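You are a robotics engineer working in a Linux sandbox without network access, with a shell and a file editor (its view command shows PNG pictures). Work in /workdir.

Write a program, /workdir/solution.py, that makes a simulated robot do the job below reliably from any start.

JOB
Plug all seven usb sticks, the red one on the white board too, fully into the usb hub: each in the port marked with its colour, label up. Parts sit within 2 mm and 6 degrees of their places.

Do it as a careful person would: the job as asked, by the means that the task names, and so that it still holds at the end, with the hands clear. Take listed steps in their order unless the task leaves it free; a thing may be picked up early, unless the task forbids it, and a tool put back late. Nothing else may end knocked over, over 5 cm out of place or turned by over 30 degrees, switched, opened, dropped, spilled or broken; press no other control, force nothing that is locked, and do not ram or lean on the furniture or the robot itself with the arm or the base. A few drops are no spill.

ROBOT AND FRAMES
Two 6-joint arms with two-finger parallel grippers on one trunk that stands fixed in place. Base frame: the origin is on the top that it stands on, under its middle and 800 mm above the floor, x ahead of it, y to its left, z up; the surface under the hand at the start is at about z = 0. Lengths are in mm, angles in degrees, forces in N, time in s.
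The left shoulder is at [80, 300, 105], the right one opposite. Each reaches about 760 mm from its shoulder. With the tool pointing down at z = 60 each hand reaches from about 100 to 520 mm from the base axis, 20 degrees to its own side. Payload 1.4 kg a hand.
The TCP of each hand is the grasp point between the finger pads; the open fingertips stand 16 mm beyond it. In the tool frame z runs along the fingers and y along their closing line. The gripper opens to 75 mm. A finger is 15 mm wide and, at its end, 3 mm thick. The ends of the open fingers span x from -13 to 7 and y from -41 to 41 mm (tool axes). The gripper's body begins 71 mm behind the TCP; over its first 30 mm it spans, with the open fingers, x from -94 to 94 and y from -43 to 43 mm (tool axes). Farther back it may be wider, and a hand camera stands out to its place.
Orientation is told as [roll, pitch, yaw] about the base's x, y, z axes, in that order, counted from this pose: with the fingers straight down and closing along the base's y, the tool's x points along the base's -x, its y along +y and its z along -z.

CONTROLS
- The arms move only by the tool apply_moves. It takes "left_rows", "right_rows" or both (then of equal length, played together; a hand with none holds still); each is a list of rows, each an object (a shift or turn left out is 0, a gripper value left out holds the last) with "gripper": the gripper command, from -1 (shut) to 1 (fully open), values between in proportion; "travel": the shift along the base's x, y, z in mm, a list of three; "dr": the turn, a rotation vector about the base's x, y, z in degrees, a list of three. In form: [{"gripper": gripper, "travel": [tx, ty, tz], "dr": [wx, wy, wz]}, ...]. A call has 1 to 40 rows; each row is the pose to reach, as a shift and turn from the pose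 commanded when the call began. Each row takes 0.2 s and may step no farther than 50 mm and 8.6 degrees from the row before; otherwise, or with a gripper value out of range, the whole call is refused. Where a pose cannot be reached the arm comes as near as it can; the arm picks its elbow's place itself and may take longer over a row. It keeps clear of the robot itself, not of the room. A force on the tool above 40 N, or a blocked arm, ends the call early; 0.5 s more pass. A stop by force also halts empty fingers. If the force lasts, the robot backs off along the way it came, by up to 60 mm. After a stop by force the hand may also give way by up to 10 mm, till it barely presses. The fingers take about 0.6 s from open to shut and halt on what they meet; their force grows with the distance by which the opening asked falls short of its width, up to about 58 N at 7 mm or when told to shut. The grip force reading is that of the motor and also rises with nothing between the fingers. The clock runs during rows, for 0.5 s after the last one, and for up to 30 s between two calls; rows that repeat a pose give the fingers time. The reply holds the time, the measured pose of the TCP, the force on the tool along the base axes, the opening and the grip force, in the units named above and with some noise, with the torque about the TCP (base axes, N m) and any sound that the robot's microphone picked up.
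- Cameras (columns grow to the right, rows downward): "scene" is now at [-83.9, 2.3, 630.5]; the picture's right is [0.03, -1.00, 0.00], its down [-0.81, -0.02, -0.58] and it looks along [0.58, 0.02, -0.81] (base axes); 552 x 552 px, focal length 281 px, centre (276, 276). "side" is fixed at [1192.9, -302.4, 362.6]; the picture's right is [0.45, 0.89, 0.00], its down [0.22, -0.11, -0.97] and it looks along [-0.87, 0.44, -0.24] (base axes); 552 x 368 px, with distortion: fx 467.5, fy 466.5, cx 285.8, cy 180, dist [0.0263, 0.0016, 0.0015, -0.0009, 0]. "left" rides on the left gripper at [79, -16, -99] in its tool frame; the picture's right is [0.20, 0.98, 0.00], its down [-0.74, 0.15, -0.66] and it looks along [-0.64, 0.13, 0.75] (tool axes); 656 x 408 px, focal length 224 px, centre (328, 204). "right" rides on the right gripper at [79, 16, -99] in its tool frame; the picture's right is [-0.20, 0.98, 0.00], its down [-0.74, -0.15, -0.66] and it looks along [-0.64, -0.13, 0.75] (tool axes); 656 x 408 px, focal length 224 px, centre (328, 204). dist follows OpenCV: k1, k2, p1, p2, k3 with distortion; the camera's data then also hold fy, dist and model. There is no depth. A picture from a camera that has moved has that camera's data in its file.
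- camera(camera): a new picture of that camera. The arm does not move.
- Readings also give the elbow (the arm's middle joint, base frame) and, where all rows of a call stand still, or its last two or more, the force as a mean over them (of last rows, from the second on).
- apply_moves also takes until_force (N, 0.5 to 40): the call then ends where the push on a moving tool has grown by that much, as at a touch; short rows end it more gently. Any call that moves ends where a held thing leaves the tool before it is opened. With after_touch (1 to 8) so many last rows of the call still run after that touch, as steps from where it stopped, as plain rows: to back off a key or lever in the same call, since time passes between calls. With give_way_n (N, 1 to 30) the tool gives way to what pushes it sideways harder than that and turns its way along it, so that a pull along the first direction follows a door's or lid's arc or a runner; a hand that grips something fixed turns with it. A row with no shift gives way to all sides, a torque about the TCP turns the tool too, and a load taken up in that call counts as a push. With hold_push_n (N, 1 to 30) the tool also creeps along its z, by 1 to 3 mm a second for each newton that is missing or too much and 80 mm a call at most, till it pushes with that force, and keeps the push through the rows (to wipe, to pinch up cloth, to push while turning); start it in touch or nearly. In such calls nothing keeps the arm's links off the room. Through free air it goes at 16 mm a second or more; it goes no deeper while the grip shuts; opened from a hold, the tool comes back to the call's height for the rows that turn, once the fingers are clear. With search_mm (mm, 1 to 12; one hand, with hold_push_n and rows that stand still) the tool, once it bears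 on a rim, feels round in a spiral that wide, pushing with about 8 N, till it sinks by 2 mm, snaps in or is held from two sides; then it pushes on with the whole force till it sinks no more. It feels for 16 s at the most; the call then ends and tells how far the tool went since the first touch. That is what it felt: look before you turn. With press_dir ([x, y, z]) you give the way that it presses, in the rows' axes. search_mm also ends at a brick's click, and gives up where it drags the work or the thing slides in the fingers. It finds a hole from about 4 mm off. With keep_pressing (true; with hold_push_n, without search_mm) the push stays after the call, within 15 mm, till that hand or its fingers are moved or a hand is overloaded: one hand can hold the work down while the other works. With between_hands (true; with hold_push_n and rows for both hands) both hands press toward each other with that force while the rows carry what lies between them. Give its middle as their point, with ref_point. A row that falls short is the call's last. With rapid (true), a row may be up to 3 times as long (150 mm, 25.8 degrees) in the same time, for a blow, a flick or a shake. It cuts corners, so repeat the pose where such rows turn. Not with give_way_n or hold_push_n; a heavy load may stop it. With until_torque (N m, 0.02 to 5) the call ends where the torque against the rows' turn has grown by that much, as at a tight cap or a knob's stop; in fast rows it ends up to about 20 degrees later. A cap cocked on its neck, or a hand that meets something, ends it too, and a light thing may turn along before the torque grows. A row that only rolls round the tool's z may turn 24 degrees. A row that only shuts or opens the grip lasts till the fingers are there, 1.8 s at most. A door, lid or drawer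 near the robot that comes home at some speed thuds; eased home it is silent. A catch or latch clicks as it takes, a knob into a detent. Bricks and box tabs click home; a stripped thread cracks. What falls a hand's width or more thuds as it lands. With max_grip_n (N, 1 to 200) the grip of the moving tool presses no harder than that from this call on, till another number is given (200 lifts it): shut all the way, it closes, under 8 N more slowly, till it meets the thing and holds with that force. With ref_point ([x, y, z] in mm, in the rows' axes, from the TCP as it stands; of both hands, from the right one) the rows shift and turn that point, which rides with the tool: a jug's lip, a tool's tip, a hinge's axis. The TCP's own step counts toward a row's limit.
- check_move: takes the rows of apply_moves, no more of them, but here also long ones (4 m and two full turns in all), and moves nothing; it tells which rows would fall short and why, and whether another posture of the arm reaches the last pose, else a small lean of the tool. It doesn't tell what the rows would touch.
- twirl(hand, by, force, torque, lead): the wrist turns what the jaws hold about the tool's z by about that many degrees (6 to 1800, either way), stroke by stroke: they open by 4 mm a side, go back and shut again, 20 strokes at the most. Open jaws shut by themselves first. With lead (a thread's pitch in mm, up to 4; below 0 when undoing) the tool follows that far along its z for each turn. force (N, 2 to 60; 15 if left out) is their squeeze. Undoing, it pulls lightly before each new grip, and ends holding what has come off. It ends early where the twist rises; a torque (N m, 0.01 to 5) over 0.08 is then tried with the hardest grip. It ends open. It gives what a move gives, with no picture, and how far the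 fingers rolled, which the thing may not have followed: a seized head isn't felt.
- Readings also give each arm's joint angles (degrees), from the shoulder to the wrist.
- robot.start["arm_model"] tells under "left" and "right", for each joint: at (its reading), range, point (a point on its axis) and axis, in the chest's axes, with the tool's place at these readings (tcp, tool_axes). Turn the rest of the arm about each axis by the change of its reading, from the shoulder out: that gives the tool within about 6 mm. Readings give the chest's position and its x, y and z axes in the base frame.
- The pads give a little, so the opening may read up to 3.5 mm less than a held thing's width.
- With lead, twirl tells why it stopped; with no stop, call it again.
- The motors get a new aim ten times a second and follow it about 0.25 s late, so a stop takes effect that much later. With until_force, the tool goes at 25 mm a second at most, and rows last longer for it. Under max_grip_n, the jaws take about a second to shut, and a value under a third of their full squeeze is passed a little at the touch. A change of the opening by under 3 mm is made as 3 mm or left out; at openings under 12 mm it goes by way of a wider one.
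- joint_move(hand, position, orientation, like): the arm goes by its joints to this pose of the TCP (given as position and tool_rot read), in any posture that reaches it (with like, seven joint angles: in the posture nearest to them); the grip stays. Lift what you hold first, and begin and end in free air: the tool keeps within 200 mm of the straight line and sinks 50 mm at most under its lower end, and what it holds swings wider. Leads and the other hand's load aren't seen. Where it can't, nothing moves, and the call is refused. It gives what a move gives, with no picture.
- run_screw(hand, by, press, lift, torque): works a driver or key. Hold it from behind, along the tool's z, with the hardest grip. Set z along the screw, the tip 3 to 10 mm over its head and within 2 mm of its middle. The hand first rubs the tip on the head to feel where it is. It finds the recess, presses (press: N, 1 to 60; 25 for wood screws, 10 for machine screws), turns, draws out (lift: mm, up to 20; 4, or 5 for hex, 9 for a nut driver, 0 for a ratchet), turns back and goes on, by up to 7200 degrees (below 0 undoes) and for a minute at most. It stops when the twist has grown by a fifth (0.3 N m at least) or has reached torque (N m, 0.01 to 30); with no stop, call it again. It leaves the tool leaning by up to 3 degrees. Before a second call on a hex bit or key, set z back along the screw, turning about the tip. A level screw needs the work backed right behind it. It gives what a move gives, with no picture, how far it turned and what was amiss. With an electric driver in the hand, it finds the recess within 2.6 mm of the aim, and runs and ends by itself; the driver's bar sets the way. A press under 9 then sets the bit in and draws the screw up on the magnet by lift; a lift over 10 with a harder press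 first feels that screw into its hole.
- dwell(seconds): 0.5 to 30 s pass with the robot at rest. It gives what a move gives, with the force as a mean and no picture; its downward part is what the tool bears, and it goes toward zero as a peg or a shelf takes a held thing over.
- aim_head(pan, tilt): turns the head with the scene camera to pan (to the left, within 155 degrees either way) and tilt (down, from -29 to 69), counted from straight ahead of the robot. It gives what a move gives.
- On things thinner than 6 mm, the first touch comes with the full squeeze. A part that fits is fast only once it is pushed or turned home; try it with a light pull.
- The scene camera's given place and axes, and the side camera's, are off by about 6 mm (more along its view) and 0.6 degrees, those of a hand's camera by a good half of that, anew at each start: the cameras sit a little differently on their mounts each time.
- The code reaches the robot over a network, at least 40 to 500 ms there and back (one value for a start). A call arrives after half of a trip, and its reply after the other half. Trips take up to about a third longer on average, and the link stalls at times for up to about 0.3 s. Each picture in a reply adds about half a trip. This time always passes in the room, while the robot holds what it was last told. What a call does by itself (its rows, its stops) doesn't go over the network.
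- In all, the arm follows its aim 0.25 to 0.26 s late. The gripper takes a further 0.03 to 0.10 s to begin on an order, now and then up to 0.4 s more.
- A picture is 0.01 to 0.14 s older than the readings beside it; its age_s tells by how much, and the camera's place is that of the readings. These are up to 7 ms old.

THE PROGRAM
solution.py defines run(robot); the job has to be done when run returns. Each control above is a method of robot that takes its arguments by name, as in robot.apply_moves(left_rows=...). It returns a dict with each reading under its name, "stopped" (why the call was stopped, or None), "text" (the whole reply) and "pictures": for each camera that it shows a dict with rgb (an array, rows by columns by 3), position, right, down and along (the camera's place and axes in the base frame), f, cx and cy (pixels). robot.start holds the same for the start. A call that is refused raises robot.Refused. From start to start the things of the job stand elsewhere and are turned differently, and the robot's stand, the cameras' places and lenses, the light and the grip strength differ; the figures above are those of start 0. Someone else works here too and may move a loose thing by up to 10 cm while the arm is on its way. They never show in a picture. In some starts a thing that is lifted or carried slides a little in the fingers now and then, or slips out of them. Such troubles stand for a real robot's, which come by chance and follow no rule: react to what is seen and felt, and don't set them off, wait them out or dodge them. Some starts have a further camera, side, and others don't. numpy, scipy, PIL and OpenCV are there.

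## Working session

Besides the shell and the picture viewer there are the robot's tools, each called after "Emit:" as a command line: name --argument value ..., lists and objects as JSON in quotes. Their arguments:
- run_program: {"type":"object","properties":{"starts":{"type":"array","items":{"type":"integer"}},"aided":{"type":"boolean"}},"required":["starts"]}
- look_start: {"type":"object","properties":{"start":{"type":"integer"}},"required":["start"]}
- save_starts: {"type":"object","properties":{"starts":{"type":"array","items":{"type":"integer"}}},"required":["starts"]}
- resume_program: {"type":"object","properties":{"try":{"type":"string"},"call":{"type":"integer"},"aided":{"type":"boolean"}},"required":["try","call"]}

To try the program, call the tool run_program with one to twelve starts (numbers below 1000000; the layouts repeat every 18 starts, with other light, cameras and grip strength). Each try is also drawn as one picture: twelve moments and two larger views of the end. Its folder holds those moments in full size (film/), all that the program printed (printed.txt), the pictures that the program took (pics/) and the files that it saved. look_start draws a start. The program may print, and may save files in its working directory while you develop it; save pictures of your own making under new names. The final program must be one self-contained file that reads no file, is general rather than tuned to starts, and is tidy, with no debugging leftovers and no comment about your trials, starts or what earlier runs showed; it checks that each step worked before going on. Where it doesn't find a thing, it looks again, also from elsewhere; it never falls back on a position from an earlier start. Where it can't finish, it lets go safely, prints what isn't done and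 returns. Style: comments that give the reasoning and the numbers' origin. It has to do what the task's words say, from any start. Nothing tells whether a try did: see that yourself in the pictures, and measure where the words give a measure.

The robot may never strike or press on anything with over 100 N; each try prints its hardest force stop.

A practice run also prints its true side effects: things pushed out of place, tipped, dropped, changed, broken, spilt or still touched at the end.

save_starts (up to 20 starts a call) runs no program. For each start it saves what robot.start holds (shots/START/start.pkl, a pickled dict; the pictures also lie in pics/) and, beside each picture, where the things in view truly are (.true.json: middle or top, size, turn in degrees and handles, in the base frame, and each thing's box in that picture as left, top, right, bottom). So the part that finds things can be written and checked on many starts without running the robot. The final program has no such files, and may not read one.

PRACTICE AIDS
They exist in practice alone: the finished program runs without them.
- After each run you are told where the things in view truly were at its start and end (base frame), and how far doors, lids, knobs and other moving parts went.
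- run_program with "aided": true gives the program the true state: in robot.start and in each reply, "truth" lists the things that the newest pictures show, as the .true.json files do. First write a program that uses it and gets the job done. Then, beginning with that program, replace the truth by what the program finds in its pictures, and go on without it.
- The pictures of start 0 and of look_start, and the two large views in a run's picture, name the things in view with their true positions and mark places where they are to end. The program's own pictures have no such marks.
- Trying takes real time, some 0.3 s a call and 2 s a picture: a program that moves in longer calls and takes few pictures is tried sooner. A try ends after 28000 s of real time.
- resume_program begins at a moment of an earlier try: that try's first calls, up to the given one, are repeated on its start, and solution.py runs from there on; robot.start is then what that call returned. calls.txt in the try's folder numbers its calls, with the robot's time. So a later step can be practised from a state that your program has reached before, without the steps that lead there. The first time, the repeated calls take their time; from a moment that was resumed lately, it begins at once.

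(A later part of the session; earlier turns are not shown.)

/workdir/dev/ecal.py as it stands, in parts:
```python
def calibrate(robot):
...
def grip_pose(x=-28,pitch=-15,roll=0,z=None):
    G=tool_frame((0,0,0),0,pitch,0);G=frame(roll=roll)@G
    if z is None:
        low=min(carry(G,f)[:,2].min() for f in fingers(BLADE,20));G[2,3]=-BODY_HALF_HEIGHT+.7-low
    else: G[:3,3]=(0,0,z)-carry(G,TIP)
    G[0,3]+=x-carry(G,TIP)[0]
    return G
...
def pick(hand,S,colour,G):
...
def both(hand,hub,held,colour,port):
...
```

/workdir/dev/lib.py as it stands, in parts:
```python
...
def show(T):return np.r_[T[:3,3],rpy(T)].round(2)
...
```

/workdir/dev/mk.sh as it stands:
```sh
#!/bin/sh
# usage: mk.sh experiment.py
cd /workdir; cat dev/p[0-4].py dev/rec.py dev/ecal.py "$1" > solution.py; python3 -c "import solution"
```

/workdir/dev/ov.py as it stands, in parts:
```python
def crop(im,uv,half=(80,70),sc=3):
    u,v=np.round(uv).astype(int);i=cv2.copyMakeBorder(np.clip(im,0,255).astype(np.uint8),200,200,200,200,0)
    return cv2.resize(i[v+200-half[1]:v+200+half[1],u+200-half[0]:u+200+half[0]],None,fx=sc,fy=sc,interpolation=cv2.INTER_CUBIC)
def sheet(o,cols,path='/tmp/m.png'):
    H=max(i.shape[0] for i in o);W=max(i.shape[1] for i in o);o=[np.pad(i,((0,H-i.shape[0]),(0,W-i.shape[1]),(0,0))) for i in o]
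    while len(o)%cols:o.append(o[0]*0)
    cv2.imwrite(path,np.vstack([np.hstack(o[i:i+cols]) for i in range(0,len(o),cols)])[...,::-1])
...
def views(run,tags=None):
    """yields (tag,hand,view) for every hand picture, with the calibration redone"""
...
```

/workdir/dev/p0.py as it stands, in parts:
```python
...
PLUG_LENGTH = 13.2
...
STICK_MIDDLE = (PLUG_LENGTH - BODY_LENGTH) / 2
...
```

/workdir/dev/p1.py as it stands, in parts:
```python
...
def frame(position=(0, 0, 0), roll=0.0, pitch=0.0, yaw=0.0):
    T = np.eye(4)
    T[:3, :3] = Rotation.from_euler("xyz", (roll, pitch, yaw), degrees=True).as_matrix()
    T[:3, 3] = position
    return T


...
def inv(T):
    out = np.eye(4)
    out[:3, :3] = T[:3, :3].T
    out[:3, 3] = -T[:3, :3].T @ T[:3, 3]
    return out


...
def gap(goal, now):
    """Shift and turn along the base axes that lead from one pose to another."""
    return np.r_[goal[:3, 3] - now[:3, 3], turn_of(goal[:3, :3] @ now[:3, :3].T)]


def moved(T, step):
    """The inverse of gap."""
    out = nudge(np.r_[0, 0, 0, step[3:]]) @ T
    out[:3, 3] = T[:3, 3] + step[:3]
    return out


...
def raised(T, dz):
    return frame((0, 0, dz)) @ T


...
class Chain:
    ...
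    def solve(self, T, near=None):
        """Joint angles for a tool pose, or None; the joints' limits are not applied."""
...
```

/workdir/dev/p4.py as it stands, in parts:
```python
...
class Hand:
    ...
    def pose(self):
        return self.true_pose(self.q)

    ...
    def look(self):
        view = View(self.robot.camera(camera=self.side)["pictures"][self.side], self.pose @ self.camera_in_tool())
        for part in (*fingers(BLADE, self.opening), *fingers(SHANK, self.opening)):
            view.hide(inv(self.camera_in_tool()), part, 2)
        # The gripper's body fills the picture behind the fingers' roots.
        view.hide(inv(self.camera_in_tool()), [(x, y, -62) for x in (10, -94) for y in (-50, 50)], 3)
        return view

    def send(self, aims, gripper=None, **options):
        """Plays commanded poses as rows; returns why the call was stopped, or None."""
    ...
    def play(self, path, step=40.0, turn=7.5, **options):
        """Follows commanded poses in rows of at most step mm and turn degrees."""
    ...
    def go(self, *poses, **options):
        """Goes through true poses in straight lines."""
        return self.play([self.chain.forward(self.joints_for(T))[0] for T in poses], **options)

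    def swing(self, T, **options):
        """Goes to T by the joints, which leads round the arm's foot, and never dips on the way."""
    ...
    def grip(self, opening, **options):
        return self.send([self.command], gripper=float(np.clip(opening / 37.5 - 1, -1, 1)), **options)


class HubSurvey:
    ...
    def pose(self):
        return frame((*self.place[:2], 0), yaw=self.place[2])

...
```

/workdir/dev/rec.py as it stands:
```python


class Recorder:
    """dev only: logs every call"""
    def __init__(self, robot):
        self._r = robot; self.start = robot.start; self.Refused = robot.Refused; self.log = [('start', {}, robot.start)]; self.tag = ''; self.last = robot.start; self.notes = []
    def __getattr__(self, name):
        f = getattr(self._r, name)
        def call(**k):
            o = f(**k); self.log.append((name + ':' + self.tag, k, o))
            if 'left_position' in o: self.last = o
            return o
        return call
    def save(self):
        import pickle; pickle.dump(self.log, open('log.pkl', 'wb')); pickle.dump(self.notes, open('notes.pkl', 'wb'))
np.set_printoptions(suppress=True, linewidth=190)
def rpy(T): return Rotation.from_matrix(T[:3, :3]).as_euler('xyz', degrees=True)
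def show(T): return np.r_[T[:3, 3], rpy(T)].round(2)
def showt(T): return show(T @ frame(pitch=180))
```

View /tmp/m.png

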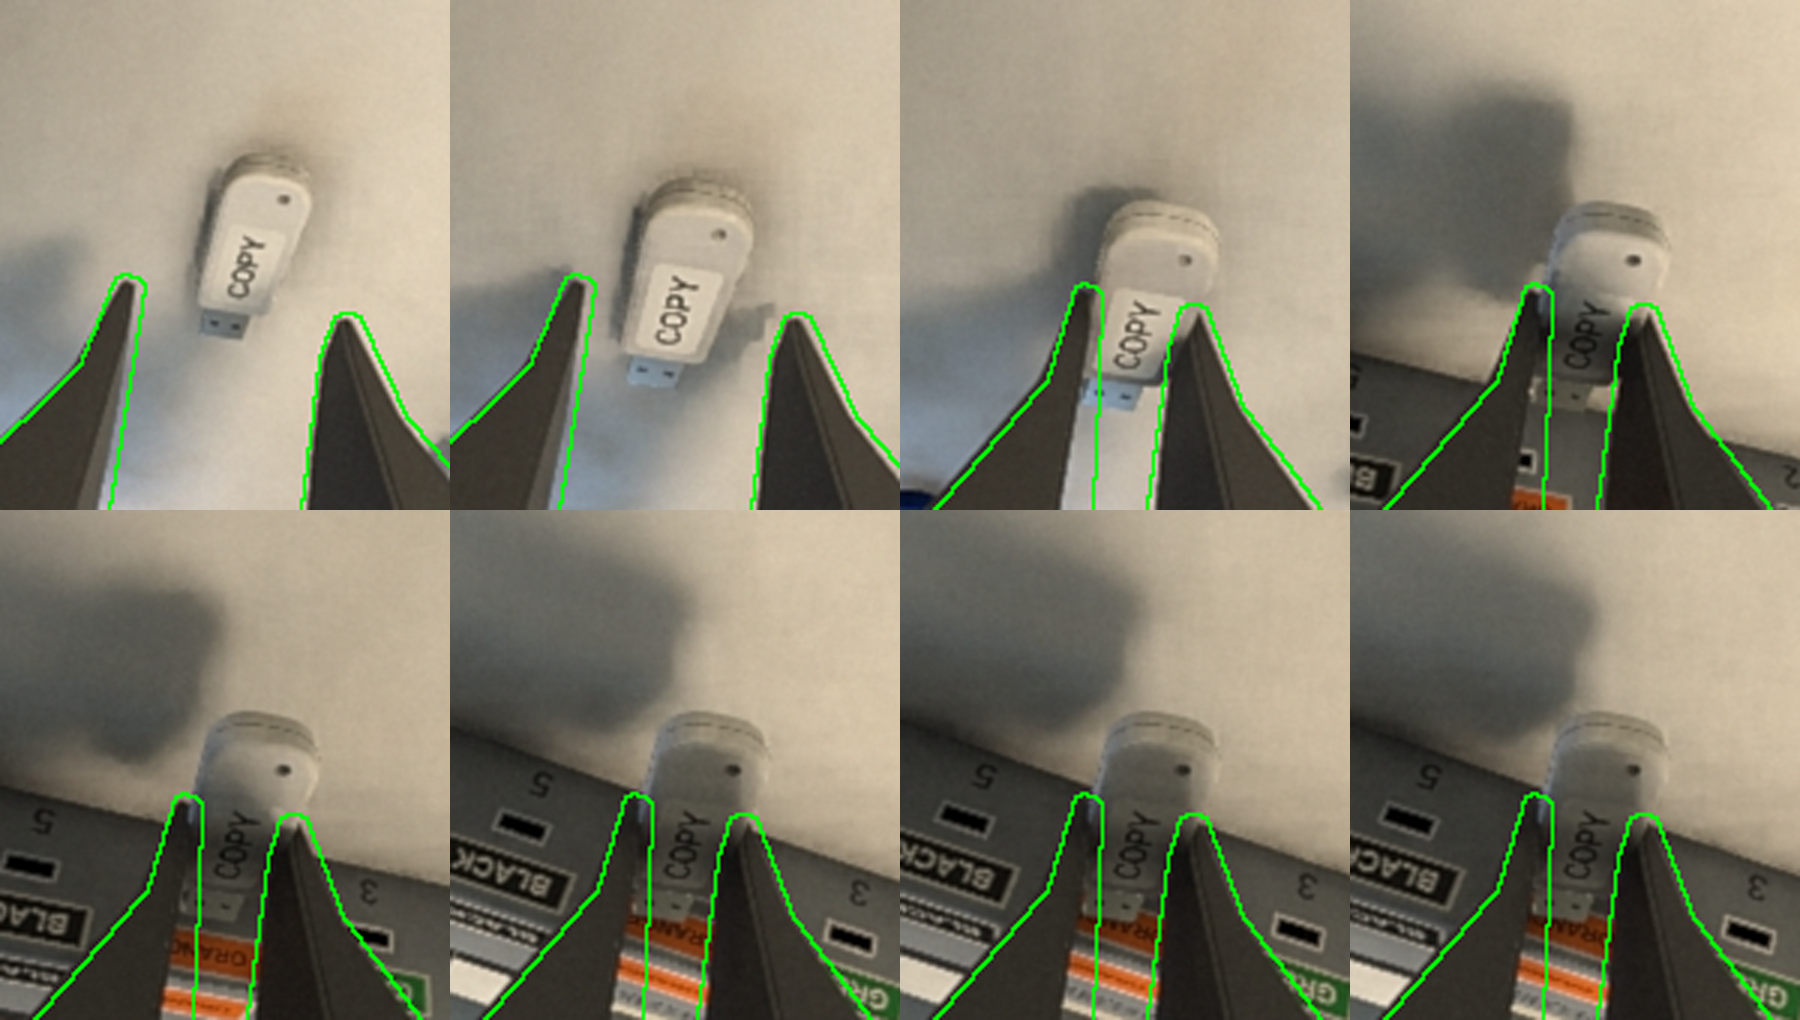

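```bash
cd /workdir
cat > dev/e3.py <<'E'

def run(robot):
    robot=Recorder(robot)
    try:
        hands,hub=calibrate(robot);R,L=hands
        robot.tag='pick';col='green'
        S=frame((270,-193,4),yaw=118)@frame((-STICK_MIDDLE,0,0));G=grip_pose()
        held=pick(L,S,col,G)
        robot.tag='app'
        port='blue';P=hub.pose@hub.port(port)
        at=lambda g:P@frame((-PLUG_LENGTH-g,0,0))@inv(held)
        L.go(raised(L.pose,60));L.swing(raised(at(25),60));L.go(at(25),at(12),step=15)
        held,P=both(L,hub,held,col,port)
        corr=np.zeros(6)
        for k in range(3):
            L.go(moved(at(14),corr));L.go(moved(at(2),corr),step=4);e=gap(at(2),L.pose);print('dry',e.round(2));corr+=e
        held,P=both(L,hub,held,col,port)
        robot.tag='ins'
        for g in range(0,-34,-2):
            st=L.go(moved(at(g),corr),step=4)
            print(g,'tip',show(inv(P)@L.pose@held@frame((PLUG_LENGTH,0,0))),'F',L.force,robot.last[L.side+'_moment'],'lead',(L.chain.solve(L.command,L.q)-L.q).round(1),st,[l for l in robot.last['text'].split('\n') if 'sound' in l])
            if g%4==0:both(L,hub,held,col,port)
            if st or np.linalg.norm(L.force)>22:break
        L.play([L.reading]);L.grip(30);L.go(raised(L.pose,30));L.look()
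    finally:
        robot.save()
E
dev/mk.sh dev/e3.py
```

```text
(no output)
```

Emit:
run_program --starts '[0]'

```text
start 0: the program ran to its end; ended at 96 s after 78 calls; force stops 0; side effects: none; picture: runs/008_start0/film.png
truly, at the start (base frame, mm): usb stick middle [679.0, 355.0, 17.0], turned -89.0 degrees; usb stick middle [152.0, -21.0, 4.0], turned 114.0 degrees; usb stick middle [270.0, -193.0, 4.0], turned -62.0 degrees; usb stick middle [402.0, -118.0, 4.0], turned -106.0 degrees; usb stick middle [378.0, 230.0, 4.0], turned -72.0 degrees; usb stick middle [476.0, -218.0, 4.0], turned -71.0 degrees; usb stick middle [169.0, -187.0, 4.0], turned 125.0 degrees; crimp pin middle [404.0, 294.0, 3.0], turned -59.0 degrees; bench scale middle [425.0, -400.0, 9.0], turned -90.0 degrees; camera target plate middle [533.0, 275.0, 14.0], turned -91.0 degrees; bench scale tare button middle [339.0, -455.0, 19.0], slid to -0.0 (shut 0.0, open 2.0); copier power key middle [590.0, -366.0, 46.0], slid to -0.0 (shut 0.0, open 2.0); dowel pin middle [416.0, 91.0, 29.0], turned -90.0 degrees; dowel pin middle [364.0, 91.0, 29.0], turned -90.0 degrees; red test lead middle [395.0, 494.0, 3.0]; pin stand middle [390.0, 65.0, 9.0], turned -90.0 degrees
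truly, at the end (base frame, mm): usb stick middle [679.0, 355.0, 17.0], turned -89.0 degrees; usb stick middle [152.0, -21.0, 4.0], turned 114.0 degrees; usb stick middle [236.0, -9.0, 23.0], turned -178.0 degrees; usb stick middle [402.0, -118.0, 4.0], turned -106.0 degrees; usb stick middle [378.0, 230.0, 4.0], turned -72.0 degrees; usb stick middle [476.0, -218.0, 4.0], turned -71.0 degrees; usb stick middle [169.0, -187.0, 4.0], turned 125.0 degrees; crimp pin middle [404.0, 294.0, 3.0], turned -59.0 degrees; dowel pin middle [364.0, 39.0, 29.0], turned -90.0 degrees; dowel pin middle [364.0, 91.0, 29.0], turned -90.0 degrees; camera target plate middle [533.0, 275.0, 14.0], turned -91.0 degrees; pin stand middle [390.0, 65.0, 9.0], turned -90.0 degrees; dowel pin middle [416.0, 39.0, 29.0], turned -90.0 degrees; dowel pin middle [416.0, 91.0, 29.0], turned -90.0 degrees; red test lead middle [395.0, 494.0, 3.0]; pendant reverse key middle [640.0, 167.0, 26.0], slid to -0.0 (shut 0.0, open 2.0)
truly, parts that move: bench scale tare button slides from 0 (shut) to 2 (open) mm: -0 at the start, -0 to -0 on the way, -0 at the end; copier power key slides from 0 (shut) to 2 (open) mm: -0 at the start, -0 to -0 on the way, -0 at the end; copier erase key slides from 0 (shut) to 2 (open) mm: -0 at the start, -0 to -0 on the way, -0 at the end; copier copy key slides from 0 (shut) to 2 (open) mm: -0 at the start, -0 to -0 on the way, -0 at the end; pendant reverse key slides from 0 (shut) to 2 (open) mm: -0 at the start, -0 to -0 on the way, -0 at the end; pendant power key slides from 0 (shut) to 2 (open) mm: -0 at the start, -0 to -0 on the way, -0 at the end
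] None []
   both 0.33 tip [ 5.04 -0.49 -0.78  0.23  0.06  0.1 ] slip [ 0.4 -0.1 -0.   0.5 -0.5 -0.1] hubshift [ 0.9  0.7 -0.1  0.  -0.1 -0.1]
-10 tip [ 5.38 -0.69 -1.   -0.32  0.86  0.21] F [-2.4 -2.   0.3] [0.01, -0.04, -0.02] lead [-0.3  0.2 -0.4 -0.9  0.4 -0.2] None []
-12 tip [ 5.63 -0.71 -0.98 -0.31  1.37  0.3 ] F [-2.7 -1.5 -0.3] [0.01, -0.03, 0.01] lead [-0.3  0.2 -0.3 -1.3  0.8 -0.2] None []
   both 0.33 tip [ 5.45 -0.22 -0.81 -0.01  0.74  0.41] slip [ 0.4 -0.  -0.   0.3 -0.6  0. ] hubshift [ 1.2  0.6 -0.1  0.1 -0.1 -0.1]
-14 tip [ 5.92 -0.78 -0.98 -0.4   1.77  0.37] F [-2.7 -1.5 -1. ] [0.05, 0.02, -0.04] lead [-0.4  0.1 -0.2 -1.6  1.1 -0.2] None []
-16 tip [ 6.   -0.73 -1.08 -0.4   2.17  0.57] F [-3.2 -0.9 -1. ] [0.02, -0.01, -0.03] lead [-0.5  0.2 -0.2 -1.9  1.5 -0.1] None []
   both 0.33 tip [ 5.5  -0.05 -0.76  0.12  1.73  0.73] slip [ 0.2  0.   0.2  0.4 -0.5  0. ] hubshift [ 1.3  0.5 -0.1 -0.  -0.1 -0.1]
-18 tip [ 6.14 -0.73 -1.13 -0.4   2.37  0.57] F [-2.3 -1.8 -1.1] [0.04, 0.06, -0.05] lead [-0.6  0.3 -0.3 -2.   1.6 -0.3] None []
-20 tip [ 6.34 -0.72 -1.25 -0.3   2.68  0.69] F [-3.9 -0.1  0. ] [0.11, 0.0, -0.03] lead [-0.7  0.4 -0.4 -2.1  1.9 -0.3] None []
   both 0.34 tip [ 5.65 -0.09 -0.82  0.05  2.32  0.79] slip [ 0.2 -0.   0.1  0.2 -0.5 -0.1] hubshift [ 1.5  0.5 -0.3  0.  -0.2 -0.2]
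-22 tip [ 6.88 -0.95 -1.32 -0.29  3.18  0.78] F [-5.1 -1.4  1.2] [0.07, -0.1, -0.03] lead [-0.7  0.4 -0.4 -2.4  2.4 -0.2] None []
-24 tip [ 7.15 -0.94 -1.32 -0.38  3.58  0.95] F [-4.3 -0.8  0.3] [0.01, 0.05, -0.03] lead [-0.7  0.3 -0.2 -2.8  2.7 -0.1] None []
   both 0.34 tip [ 6.27  0.08 -0.82  0.61  2.83  1.28] slip [ 0.5  0.1  0.1  0.8 -0.9  0.2] hubshift [ 1.9  0.2 -0.3 -0.  -0.2 -0.2]
-26 tip [ 6.79 -0.87 -1.36 -0.38  3.78  1.05] F [-4.1 -1.4 -0.1] [0.02, 0.04, -0.04] lead [-1.   0.5 -0.4 -2.9  2.8 -0.3] None []
-28 tip [ 7.07 -0.97 -1.45 -0.57  4.18  1.09] F [-4.2 -1.3  0.6] [0.01, 0.0, -0.01] lead [-1.1  0.4 -0.2 -3.4  3.  -0.4] None []
   both 0.33 tip [ 6.58  0.02 -0.9   0.42  3.49  1.37] slip [ 0.6  0.   0.   0.8 -0.9  0.1] hubshift [ 1.6  0.2 -0.4  0.  -0.3 -0.2]
-30 tip [ 7.53 -0.76 -1.25 -0.47  4.59  1.21] F [-4.1 -1.1  0.3] [0.05, 0.05, -0.02] lead [-1.1  0.4 -0.1 -3.6  3.4 -0.3] None []
-32 tip [ 7.67 -0.86 -1.4  -0.47  4.79  1.21] F [-5.2 -2.5  1.2] [0.01, 0.06, 0.01] lead [-1.2  0.5 -0.3 -3.7  3.6 -0.5] None []
   both 0.33 tip [ 6.88 -0.01 -0.95  0.51  4.02  1.51] slip [ 0.6  0.   0.   0.8 -1.   0.1] hubshift [ 2.   0.3 -0.3  0.  -0.3 -0.2]
```

```bash
cd /workdir; head -32 $(ls -d runs/* | tail -1)/printed.txt
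```

```text
[ 0.47 -0.64 -0.85 -1.29  1.62  1.4  -0.46 -3.92  6.23 -0.47  0.19  0.12  0.1   0.19  0.95]
skip 4 [ 60.02937141  37.30314685  65.57777476  89.27863119 106.11010795  52.92746671]
[-0.69  0.47 -1.65  0.43  0.35 -0.44 -1.15 -1.56  0.7  -0.2   0.06  0.07  0.01  0.24  0.74]
[263.7 128.8  -0.5] [0.25 0.39 0.28 0.06 0.11 0.13]
   see green 0.78 0.15 [ 264.2  -180.65    0.52    0.94   -0.4   117.23] sd [0.36 0.07 0.33 0.44 0.23 0.12]
   see green 0.78 0.2 [ 264.89 -181.27    1.26    0.71   -0.08  117.02] sd [0.47 0.08 0.35 0.47 0.24 0.15]
   at [-0.2 -1.  -4.6  0.2  0.  -0.2] [-0.4  0.6  5.3]
   shut 18.3 58.1 [0.2 1.1 2.9] [ 0.6 -0.6 -4.5  0.3 -0.2  0. ]
   up 18.3
   see green 0.78 0.2 [ 265.17 -181.33   24.63   -0.21    0.12  117.54] sd [0.56 0.15 0.36 0.63 0.31 0.23]
   held [-0.63  0.31 -3.86 -0.42 -0.06  0.35]
   both 0.33 tip [-13.83  -4.05  -0.89   0.18   0.11  -0.15] slip [ 0.2 -0.2 -0.   0.6 -0.1 -0.4] hubshift [ 0.4  1.1  0.   0.1  0.  -0. ]
dry [ 1.26  1.89 -0.5  -0.07  0.06  0.28]
dry [ 0.14 -0.27 -0.86 -0.16  0.16 -0.05]
dry [-0.18  0.96  1.69  0.59 -0.25 -0.15]
   both 0.32 tip [-1.74 -1.11 -1.91 -0.8   0.04  0.1 ] slip [ 0.4 -0.  -0.2 -0.2 -0.3 -0. ] hubshift [ 0.6  1.1 -0.1  0.1 -0.  -0. ]
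0 tip [ 0.73  0.47 -0.48 -0.23  0.05 -0.05] F [-1.9  0.2 -0.1] [0.03, -0.04, 0.02] lead [-0.  -0.1  0.  -0.5 -0.2 -0.1] None []
   both 0.33 tip [ 1.01  0.64 -0.18  0.14 -0.54  0.04] slip [ 0.  -0.   0.2  0.4 -0.5  0. ] hubshift [ 0.3  0.9 -0.   0.1  0.  -0.1]
-2 tip [ 1.62  0.41 -0.09 -0.23  0.05  0.15] F [-1.5 -1.9 -0.7] [0.03, -0.04, -0.04] lead [-0.2  0.  -0.1 -0.5 -0.2 -0.1] None []
-4 tip [ 2.26 -0.33 -0.73 -0.33  0.26  0.12] F [-2.4 -4.2 -1.6] [0.02, -0.07, -0.06] lead [-0.2  0.1 -0.3 -0.6 -0.1 -0.2] None []
   both 0.33 tip [ 2.17  0.07 -0.19  0.08 -0.34  0.21] slip [ 0.1 -0.   0.2  0.4 -0.6  0. ] hubshift [ 0.8  0.7 -0.3  0.2 -0.  -0.1]
-6 tip [ 3.7  -0.95 -0.59 -0.32  0.46  0.12] F [-0.6 -0.3 -1.5] [-0.01, 0.01, 0.0] lead [-0.2  0.2 -0.4 -0.7  0.1 -0.1] None []
-8 tip [ 4.97 -0.8  -0.87 -0.42  0.56  0.09] F [-0.7 -1.2 -1. ] [-0.01, -0.03, -0.04] lead [-0.3  0.1 -0.3 -0.9  0.1 -0.3] None []
   both 0.33 tip [ 5.04 -0.49 -0.78  0.23  0.06  0.1 ] slip [ 0.4 -0.1 -0.   0.5 -0.5 -0.1] hubshift [ 0.9  0.7 -0.1  0.  -0.1 -0.1]
-10 tip [ 5.38 -0.69 -1.   -0.32  0.86  0.21] F [-2.4 -2.   0.3] [0.01, -0.04, -0.02] lead [-0.3  0.2 -0.4 -0.9  0.4 -0.2] None []
-12 tip [ 5.63 -0.71 -0.98 -0.31  1.37  0.3 ] F [-2.7 -1.5 -0.3] [0.01, -0.03, 0.01] lead [-0.3  0.2 -0.3 -1.3  0.8 -0.2] None []
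   both 0.33 tip [ 5.45 -0.22 -0.81 -0.01  0.74  0.41] slip [ 0.4 -0.  -0.   0.3 -0.6  0. ] hubshift [ 1.2  0.6 -0.1  0.1 -0.1 -0.1]
-14 tip [ 5.92 -0.78 -0.98 -0.4   1.77  0.37] F [-2.7 -1.5 -1. ] [0.05, 0.02, -0.04] lead [-0.4  0.1 -0.2 -1.6  1.1 -0.2] None []
-16 tip [ 6.   -0.73 -1.08 -0.4   2.17  0.57] F [-3.2 -0.9 -1. ] [0.02, -0.01, -0.03] lead [-0.5  0.2 -0.2 -1.9  1.5 -0.1] None []
   both 0.33 tip [ 5.5  -0.05 -0.76  0.12  1.73  0.73] slip [ 0.2  0.   0.2  0.4 -0.5  0. ] hubshift [ 1.3  0.5 -0.1 -0.  -0.1 -0.1]
-18 tip [ 6.14 -0.73 -1.13 -0.4   2.37  0.57] F [-2.3 -1.8 -1.1] [0.04, 0.06, -0.05] lead [-0.6  0.3 -0.3 -2.   1.6 -0.3] None []
-20 tip [ 6.34 -0.72 -1.25 -0.3   2.68  0.69] F [-3.9 -0.1  0. ] [0.11, 0.0, -0.03] lead [-0.7  0.4 -0.4 -2.1  1.9 -0.3] None []
```

```bash
cd /workdir
cat > dev/e4.py <<'E'

def run(robot):
    robot=Recorder(robot)
    try:
        hands,hub=calibrate(robot);R,L=hands
        robot.tag='pick';col='green'
        S=frame((270,-193,4),yaw=118)@frame((-STICK_MIDDLE,0,0));G=grip_pose()
        held=pick(L,S,col,G)
        robot.tag='app'
        port='blue';P=hub.pose@hub.port(port)
        at=lambda g,y=0,z=0:P@frame((-PLUG_LENGTH-g,y,z))@inv(held)
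        tip=lambda:show(inv(P)@L.pose@held@frame((PLUG_LENGTH,0,0)))
        L.go(raised(L.pose,60));L.swing(raised(at(25),60));L.go(at(25),at(8),step=15)
        held,P=both(L,hub,held,col,port)
        robot.tag='map'
        for y,z in [(0,0),(1,0),(2,0),(3,0),(4,0),(-1,0),(-2,0),(-3,0),(-4,0),(0,1),(0,2),(0,3),(0,-1),(0,-2),(0,-3),(2,2),(-2,-2),(-2,2),(2,-2),(0,.5),(0,-.5)]:
            L.go(at(14,y+1,z));L.go(at(-.5,y+1,z),step=3);a=tip();L.go(at(-12,y+1,z),step=3);b=tip()
            print((y,z),a[:3],'->',b,L.force)
        def sounds():return [l for l in robot.last['text'].split('\n') if not l.startswith(('left','right','chest','head','t:'))]
        robot.tag='search'
        for y,z in((3,2.5),(-3,-2.5)):
            L.go(at(14,y+1,z));L.go(at(2,y+1,z),step=3);t=robot.last['t']
            st=L.send([L.command]*3,hold_push_n=6,search_mm=5,press_dir=P[:3,0].tolist());print('search',st,robot.last['t']-t,tip(),L.force,sounds());both(L,hub,held,col,port)
            a=L.reading;L.send([L.command]);print(' after',tip(),L.force)
            L.command=L.reading;L.play([moved(L.command,np.r_[-30,0,0,0,0,0])],step=5);print(' back',tip(),L.force)
            for i in range(3):
                L.command=L.reading
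                if tip()[0]<-5:break
                L.play([moved(L.command,np.r_[-20,0,0,0,0,0])],step=5);print(' back',tip(),L.force)
            L.command=L.reading
        robot.tag='push'
        L.go(at(14,1,0));L.go(at(-8,1,0),step=3);print(tip())
        for f in(6,10,14,18):
            t=robot.last['t'];st=L.send([L.command]*20,hold_push_n=f,press_dir=P[:3,0].tolist());print('push',f,st,robot.last['t']-t,tip(),L.force,sounds());both(L,hub,held,col,port)
            if tip()[0]>12:break
        L.grip(30);print(tip());L.command=L.reading;L.go(raised(L.pose,30));L.look()
    finally:
        robot.save()
E
dev/mk.sh dev/e4.py
```

```text
(no output)
```

Emit:
run_program --starts '[0]'

```text
start 0: the program ran to its end; ended at 229 s after 133 calls; force stops 0; side effects: none; picture: runs/009_start0/film.png
truly, at the start (base frame, mm): usb stick middle [679.0, 355.0, 17.0], turned -89.0 degrees; usb stick middle [152.0, -21.0, 4.0], turned 114.0 degrees; usb stick middle [270.0, -193.0, 4.0], turned -62.0 degrees; usb stick middle [402.0, -118.0, 4.0], turned -106.0 degrees; usb stick middle [378.0, 230.0, 4.0], turned -72.0 degrees; usb stick middle [476.0, -218.0, 4.0], turned -71.0 degrees; usb stick middle [169.0, -187.0, 4.0], turned 125.0 degrees; crimp pin middle [404.0, 294.0, 3.0], turned -59.0 degrees; bench scale middle [425.0, -400.0, 9.0], turned -90.0 degrees; camera target plate middle [533.0, 275.0, 14.0], turned -91.0 degrees; bench scale tare button middle [339.0, -455.0, 19.0], slid to -0.0 (shut 0.0, open 2.0); copier power key middle [590.0, -366.0, 46.0], slid to -0.0 (shut 0.0, open 2.0); dowel pin middle [416.0, 91.0, 29.0], turned -90.0 degrees; dowel pin middle [364.0, 91.0, 29.0], turned -90.0 degrees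; red test lead middle [395.0, 494.0, 3.0]; pin stand middle [390.0, 65.0, 9.0], turned -90.0 degrees
truly, at the end (base frame, mm): usb stick middle [679.0, 355.0, 17.0], turned -89.0 degrees; usb stick middle [152.0, -21.0, 4.0], turned 114.0 degrees; usb stick middle [226.0, -14.0, 4.0], turned 154.0 degrees; usb stick middle [402.0, -118.0, 4.0], turned -106.0 degrees; usb stick middle [378.0, 230.0, 4.0], turned -72.0 degrees; usb stick middle [476.0, -218.0, 4.0], turned -71.0 degrees; usb stick middle [169.0, -187.0, 4.0], turned 125.0 degrees; crimp pin middle [404.0, 294.0, 3.0], turned -59.0 degrees; dowel pin middle [364.0, 39.0, 29.0], turned -90.0 degrees; dowel pin middle [364.0, 91.0, 29.0], turned -90.0 degrees; pin stand middle [390.0, 65.0, 9.0], turned -90.0 degrees; dowel pin middle [416.0, 39.0, 29.0], turned -90.0 degrees; camera target plate middle [533.0, 275.0, 14.0], turned -91.0 degrees; dowel pin middle [416.0, 91.0, 29.0], turned -90.0 degrees; red test lead middle [395.0, 494.0, 3.0]; pendant reverse key middle [640.0, 167.0, 26.0], slid to -0.0 (shut 0.0, open 2.0)
truly, parts that move: bench scale tare button slides from 0 (shut) to 2 (open) mm: -0 at the start, -0 to -0 on the way, -0 at the end; copier power key slides from 0 (shut) to 2 (open) mm: -0 at the start, -0 to -0 on the way, -0 at the end; copier erase key slides from 0 (shut) to 2 (open) mm: -0 at the start, -0 to -0 on the way, -0 at the end; copier copy key slides from 0 (shut) to 2 (open) mm: -0 at the start, -0 to -0 on the way, -0 at the end; pendant reverse key slides from 0 (shut) to 2 (open) mm: -0 at the start, -0 to -0 on the way, -0 at the end; pendant power key slides from 0 (shut) to 2 (open) mm: -0 at the start, -0 to -0 on the way, -0 at the end
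8] -> [ 1.71 -2.17 -3.44 -0.19  2.    0.63] [-4.1 -0.2 -0.7]
(-2, 2) [ 0.38 -1.98  1.38] -> [ 5.4  -1.03 -0.61 -0.01  1.61  0.28] [-0.8  0.5  0.1]
(2, -2) [ 0.65  0.98 -1.8 ] -> [ 1.5   2.07 -3.46 -0.1   2.1   0.65] [-3.6 -1.6 -0.6]
(0, 0.5) [-0.01 -0.78  1.47] -> [ 5.46 -0.37 -0.76 -0.21  1.41  0.43] [-1.9 -1.9  0. ]
(0, -0.5) [ 0.42 -0.42 -0.06] -> [ 5.26 -0.46 -0.86 -0.21  1.41  0.43] [-2.8 -1.7  1.3]
search None 18.600000000000023 [  2.89   0.38 -15.9   -1.09  11.48   2.25] [-9.8 -3.4  0.6] ['the right tool went since the first touch: [2.4, -3.3, -9.0]']
   both 0.34 tip [  0.43   0.66 -15.77  -1.42  11.91   2.26] slip [ 0.5 -0.3 -0.4 -0.3 -0.2 -0.3] hubshift [ 3.2  0.2 -0.6  0.1 -0.6 -0.4]
 after [  2.89   0.45 -15.9   -1.09  11.48   2.35] [-9.  -1.5 -0.5]
 back [  1.98   0.79 -15.47  -1.66   5.98   1.07] [-4.3 -1.1 -1. ]
 back [ -0.11   1.25 -10.53  -1.9    2.18   0.17] [-0.7  1.6  0.8]
 back [-12.76   7.2   -8.29  -0.58   0.44   0.05] [ 0.5  0.8 -0.7]
search None 18.80000000000001 [  2.97  -3.93 -19.12  -1.99  10.87   1.73] [-9.5 -3.5 -0.3] ['the right tool went since the first touch: [2.4, -2.7, -8.3]']
   both 0.35 tip [  1.06  -4.24 -19.35  -2.02  10.72   1.47] slip [ 1.  -0.4 -0.5  0.1 -0.7 -0.5] hubshift [ 3.1  0.6 -0.3  0.1 -0.6 -0.3]
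 after [  3.06  -3.9  -19.02  -1.89  10.87   1.75] [-8.6 -1.9 -0.5]
 back [  1.77  -3.19 -17.82  -2.44   5.17   0.58] [-1.4  1.7 -0.2]
 back [ -0.06   3.58 -11.77  -0.96   1.08   0.14] [0.2 0.1 0.7]
 back [-15.15   7.83  -9.88  -0.2    0.03  -0.04] [ 0.3  1.6 -0.1]
[1.4  0.95 0.67 0.53 0.39 0.25]
push 6 None 4.700000000000017 [ 2.64  1.96 -2.1   0.73  4.61  1.52] [-5.9 -0.5  0.6] []
   both 0.34 tip [ 1.68  2.64 -1.62  0.84  3.45  1.64] slip [ 1.  -0.1 -0.1 -0.  -1.4 -0.1] hubshift [ 2.4  0.  -0.4 -0.  -0.3 -0.3]
push 10 None 5.400000000000006 [ 3.36  1.45 -3.41  0.73  8.91  2.55] [-10.   -0.4   1.9] []
   both 0.33 tip [ 1.88  2.43 -2.36  1.41  6.95  2.7 ] slip [ 1.3 -0.2  0.2  0.6 -2.5 -0.1] hubshift [ 3.3 -0.3 -0.5  0.  -0.5 -0.4]
push 14 None 5.299999999999983 [ 4.51  0.76 -5.16  0.96 13.89  3.45] [-13.7  -0.3   1.9] []
   both 0.33 tip [ 1.81  2.17 -3.87  1.47 12.49  3.91] slip [ 1.3 -0.1 -0.   0.3 -2.2  0.1] hubshift [ 4.5 -0.6 -1.2 -0.  -0.8 -0.4]
push 18 None 5.400000000000006 [ 5.75 -0.27 -5.69  0.7  19.55  4.04] [-17.6   0.1   3.2] []
   both 0.29 tip [ 1.96  1.64 -4.47  1.98 17.96  4.74] slip [ 1.7 -0.  -0.2  1.  -2.6  0.3] hubshift [ 5.9 -0.9 -1.5 -0.  -1.1 -0.5]
[16.31  1.35 -6.06  1.27 17.77  3.09]
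```

```bash
cd /workdir; head -40 $(ls -d runs/* | tail -1)/printed.txt
```

```text
[ 0.39 -0.65 -0.94 -1.28  1.57  1.33 -0.6  -4.24  6.36 -0.49  0.19  0.14  0.08  0.2   0.99]
skip 4 [ 59.9806489   37.40931987  65.22310329  89.60100463 106.06096109  52.81937398]
[-0.64  0.72 -1.71  0.25  0.4  -0.41 -0.8  -0.73  0.62 -0.18  0.1   0.1  -0.    0.25  0.94]
[263.9 129.7  -0.4] [0.42 0.34 0.22 0.05 0.1  0.09]
   see green 0.78 0.15 [ 263.84 -180.22    0.67    0.84   -0.54  117.42] sd [0.37 0.07 0.34 0.46 0.24 0.12]
   see green 0.79 0.2 [ 264.49 -180.37    1.34    0.78   -0.14  117.15] sd [0.45 0.08 0.33 0.46 0.24 0.15]
   at [-0.5 -0.8 -3.9  0.1  0.1 -0.3] [0.  0.2 6.9]
   shut 18.3 58.1 [0.7 1.  1.7] [ 1.1 -0.2 -3.9  0.3 -0.1  0.1]
   up 18.3
   see green 0.78 0.19 [ 264.99 -181.02   25.41   -0.48    0.31  117.23] sd [0.59 0.14 0.38 0.63 0.3  0.21]
   held [-0.9   0.68 -3.08 -0.64  0.06  0.24]
   both 0.32 tip [-10.25  -4.73   0.34   0.15  -0.03   0.06] slip [-0.1 -0.   0.2  0.6 -0.  -0.1] hubshift [ 0.5  0.9 -0.   0.1  0.  -0. ]
(0, 0) [-0.12  0.45  0.65] -> [ 4.96 -0.34 -0.77 -0.22  1.01  0.34] [-2.8 -5.   0.1]
(1, 0) [-0.68  0.36  0.94] -> [ 5.15 -0.41 -0.73 -0.41  1.11  0.29] [-3.5 -2.2  0.2]
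(2, 0) [-0.92  1.5   0.48] -> [ 2.04  0.04 -1.07 -0.68  1.6   0.5 ] [-2.9  0.5  1.6]
(3, 0) [-1.39  2.01 -0.84] -> [ 1.61  2.96 -1.38 -0.3   1.7   0.7 ] [-3.7 -0.5  0.3]
(4, 0) [-1.38  3.21 -0.06] -> [ 1.69  3.09 -1.16 -0.29  1.8   0.6 ] [-2.6 -1.2 -0.5]
(-1, 0) [-0.81 -2.1   0.3 ] -> [ 1.88 -1.18 -1.41 -0.49  1.8   0.55] [-4.2 -1.8 -0.3]
(-2, 0) [-0.82 -3.27  0.21] -> [ 2.18 -0.99 -0.95 -0.01  1.7   0.58] [-4.  -0.1  1.5]
(-3, 0) [-1.63 -3.72  0.25] -> [ 1.77 -2.15 -2.4  -0.2   1.8   0.53] [-4.2 -1.5 -1.7]
(-4, 0) [-0.82 -5.   -0.37] -> [ 1.57 -5.25 -1.16 -0.49  1.81  0.45] [-2.6 -0.9 -0.1]
(0, 1) [-0.32 -1.18  2.27] -> [ 5.21 -0.87 -0.51 -0.31  1.21  0.31] [-1.9 -1.4 -1.7]
(0, 2) [1.02 0.4  3.08] -> [1.56 1.12 0.25 0.08 1.8  0.7 ] [-3.2  0.  -0.6]
(0, 3) [-1.43 -0.76  2.8 ] -> [ 1.48 -0.42  1.08 -0.39  1.8   0.48] [-3.3 -0.8 -0.2]
(0, -1) [-0.51 -1.47 -1.21] -> [ 5.35 -0.34 -0.77 -0.12  1.01  0.46] [-4.1 -2.4 -0.3]
(0, -2) [ 0.54 -0.92 -1.67] -> [ 1.93 -0.21 -3.86 -0.29  2.    0.6 ] [-3.4 -1.5  0.1]
(0, -3) [ 0.51 -0.44 -2.16] -> [ 1.66 -0.27 -4.47 -0.47  2.3   0.55] [-5.5 -3.3  0.3]
(2, 2) [-0.03  0.22  1.78] -> [ 1.6   2.39 -0.58 -0.19  2.1   0.72] [-4.  -3.7  0.7]
(-2, -2) [ 0.66 -2.68 -2.18] -> [ 1.71 -2.17 -3.44 -0.19  2.    0.63] [-4.1 -0.2 -0.7]
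(-2, 2) [ 0.38 -1.98  1.38] -> [ 5.4  -1.03 -0.61 -0.01  1.61  0.28] [-0.8  0.5  0.1]
(2, -2) [ 0.65  0.98 -1.8 ] -> [ 1.5   2.07 -3.46 -0.1   2.1   0.65] [-3.6 -1.6 -0.6]
(0, 0.5) [-0.01 -0.78  1.47] -> [ 5.46 -0.37 -0.76 -0.21  1.41  0.43] [-1.9 -1.9  0. ]
(0, -0.5) [ 0.42 -0.42 -0.06] -> [ 5.26 -0.46 -0.86 -0.21  1.41  0.43] [-2.8 -1.7  1.3]
search None 18.600000000000023 [  2.89   0.38 -15.9   -1.09  11.48   2.25] [-9.8 -3.4  0.6] ['the right tool went since the first touch: [2.4, -3.3, -9.0]']
   both 0.34 tip [  0.43   0.66 -15.77  -1.42  11.91   2.26] slip [ 0.5 -0.3 -0.4 -0.3 -0.2 -0.3] hubshift [ 3.2  0.2 -0.6  0.1 -0.6 -0.4]
 after [  2.89   0.45 -15.9   -1.09  11.48   2.35] [-9.  -1.5 -0.5]
 back [  1.98   0.79 -15.47  -1.66   5.98   1.07] [-4.3 -1.1 -1. ]
 back [ -0.11   1.25 -10.53  -1.9    2.18   0.17] [-0.7  1.6  0.8]
 back [-12.76   7.2   -8.29  -0.58   0.44   0.05] [ 0.5  0.8 -0.7]
search None 18.80000000000001 [  2.97  -3.93 -19.12  -1.99  10.87   1.73] [-9.5 -3.5 -0.3] ['the right tool went since the first touch: [2.4, -2.7, -8.3]']
```

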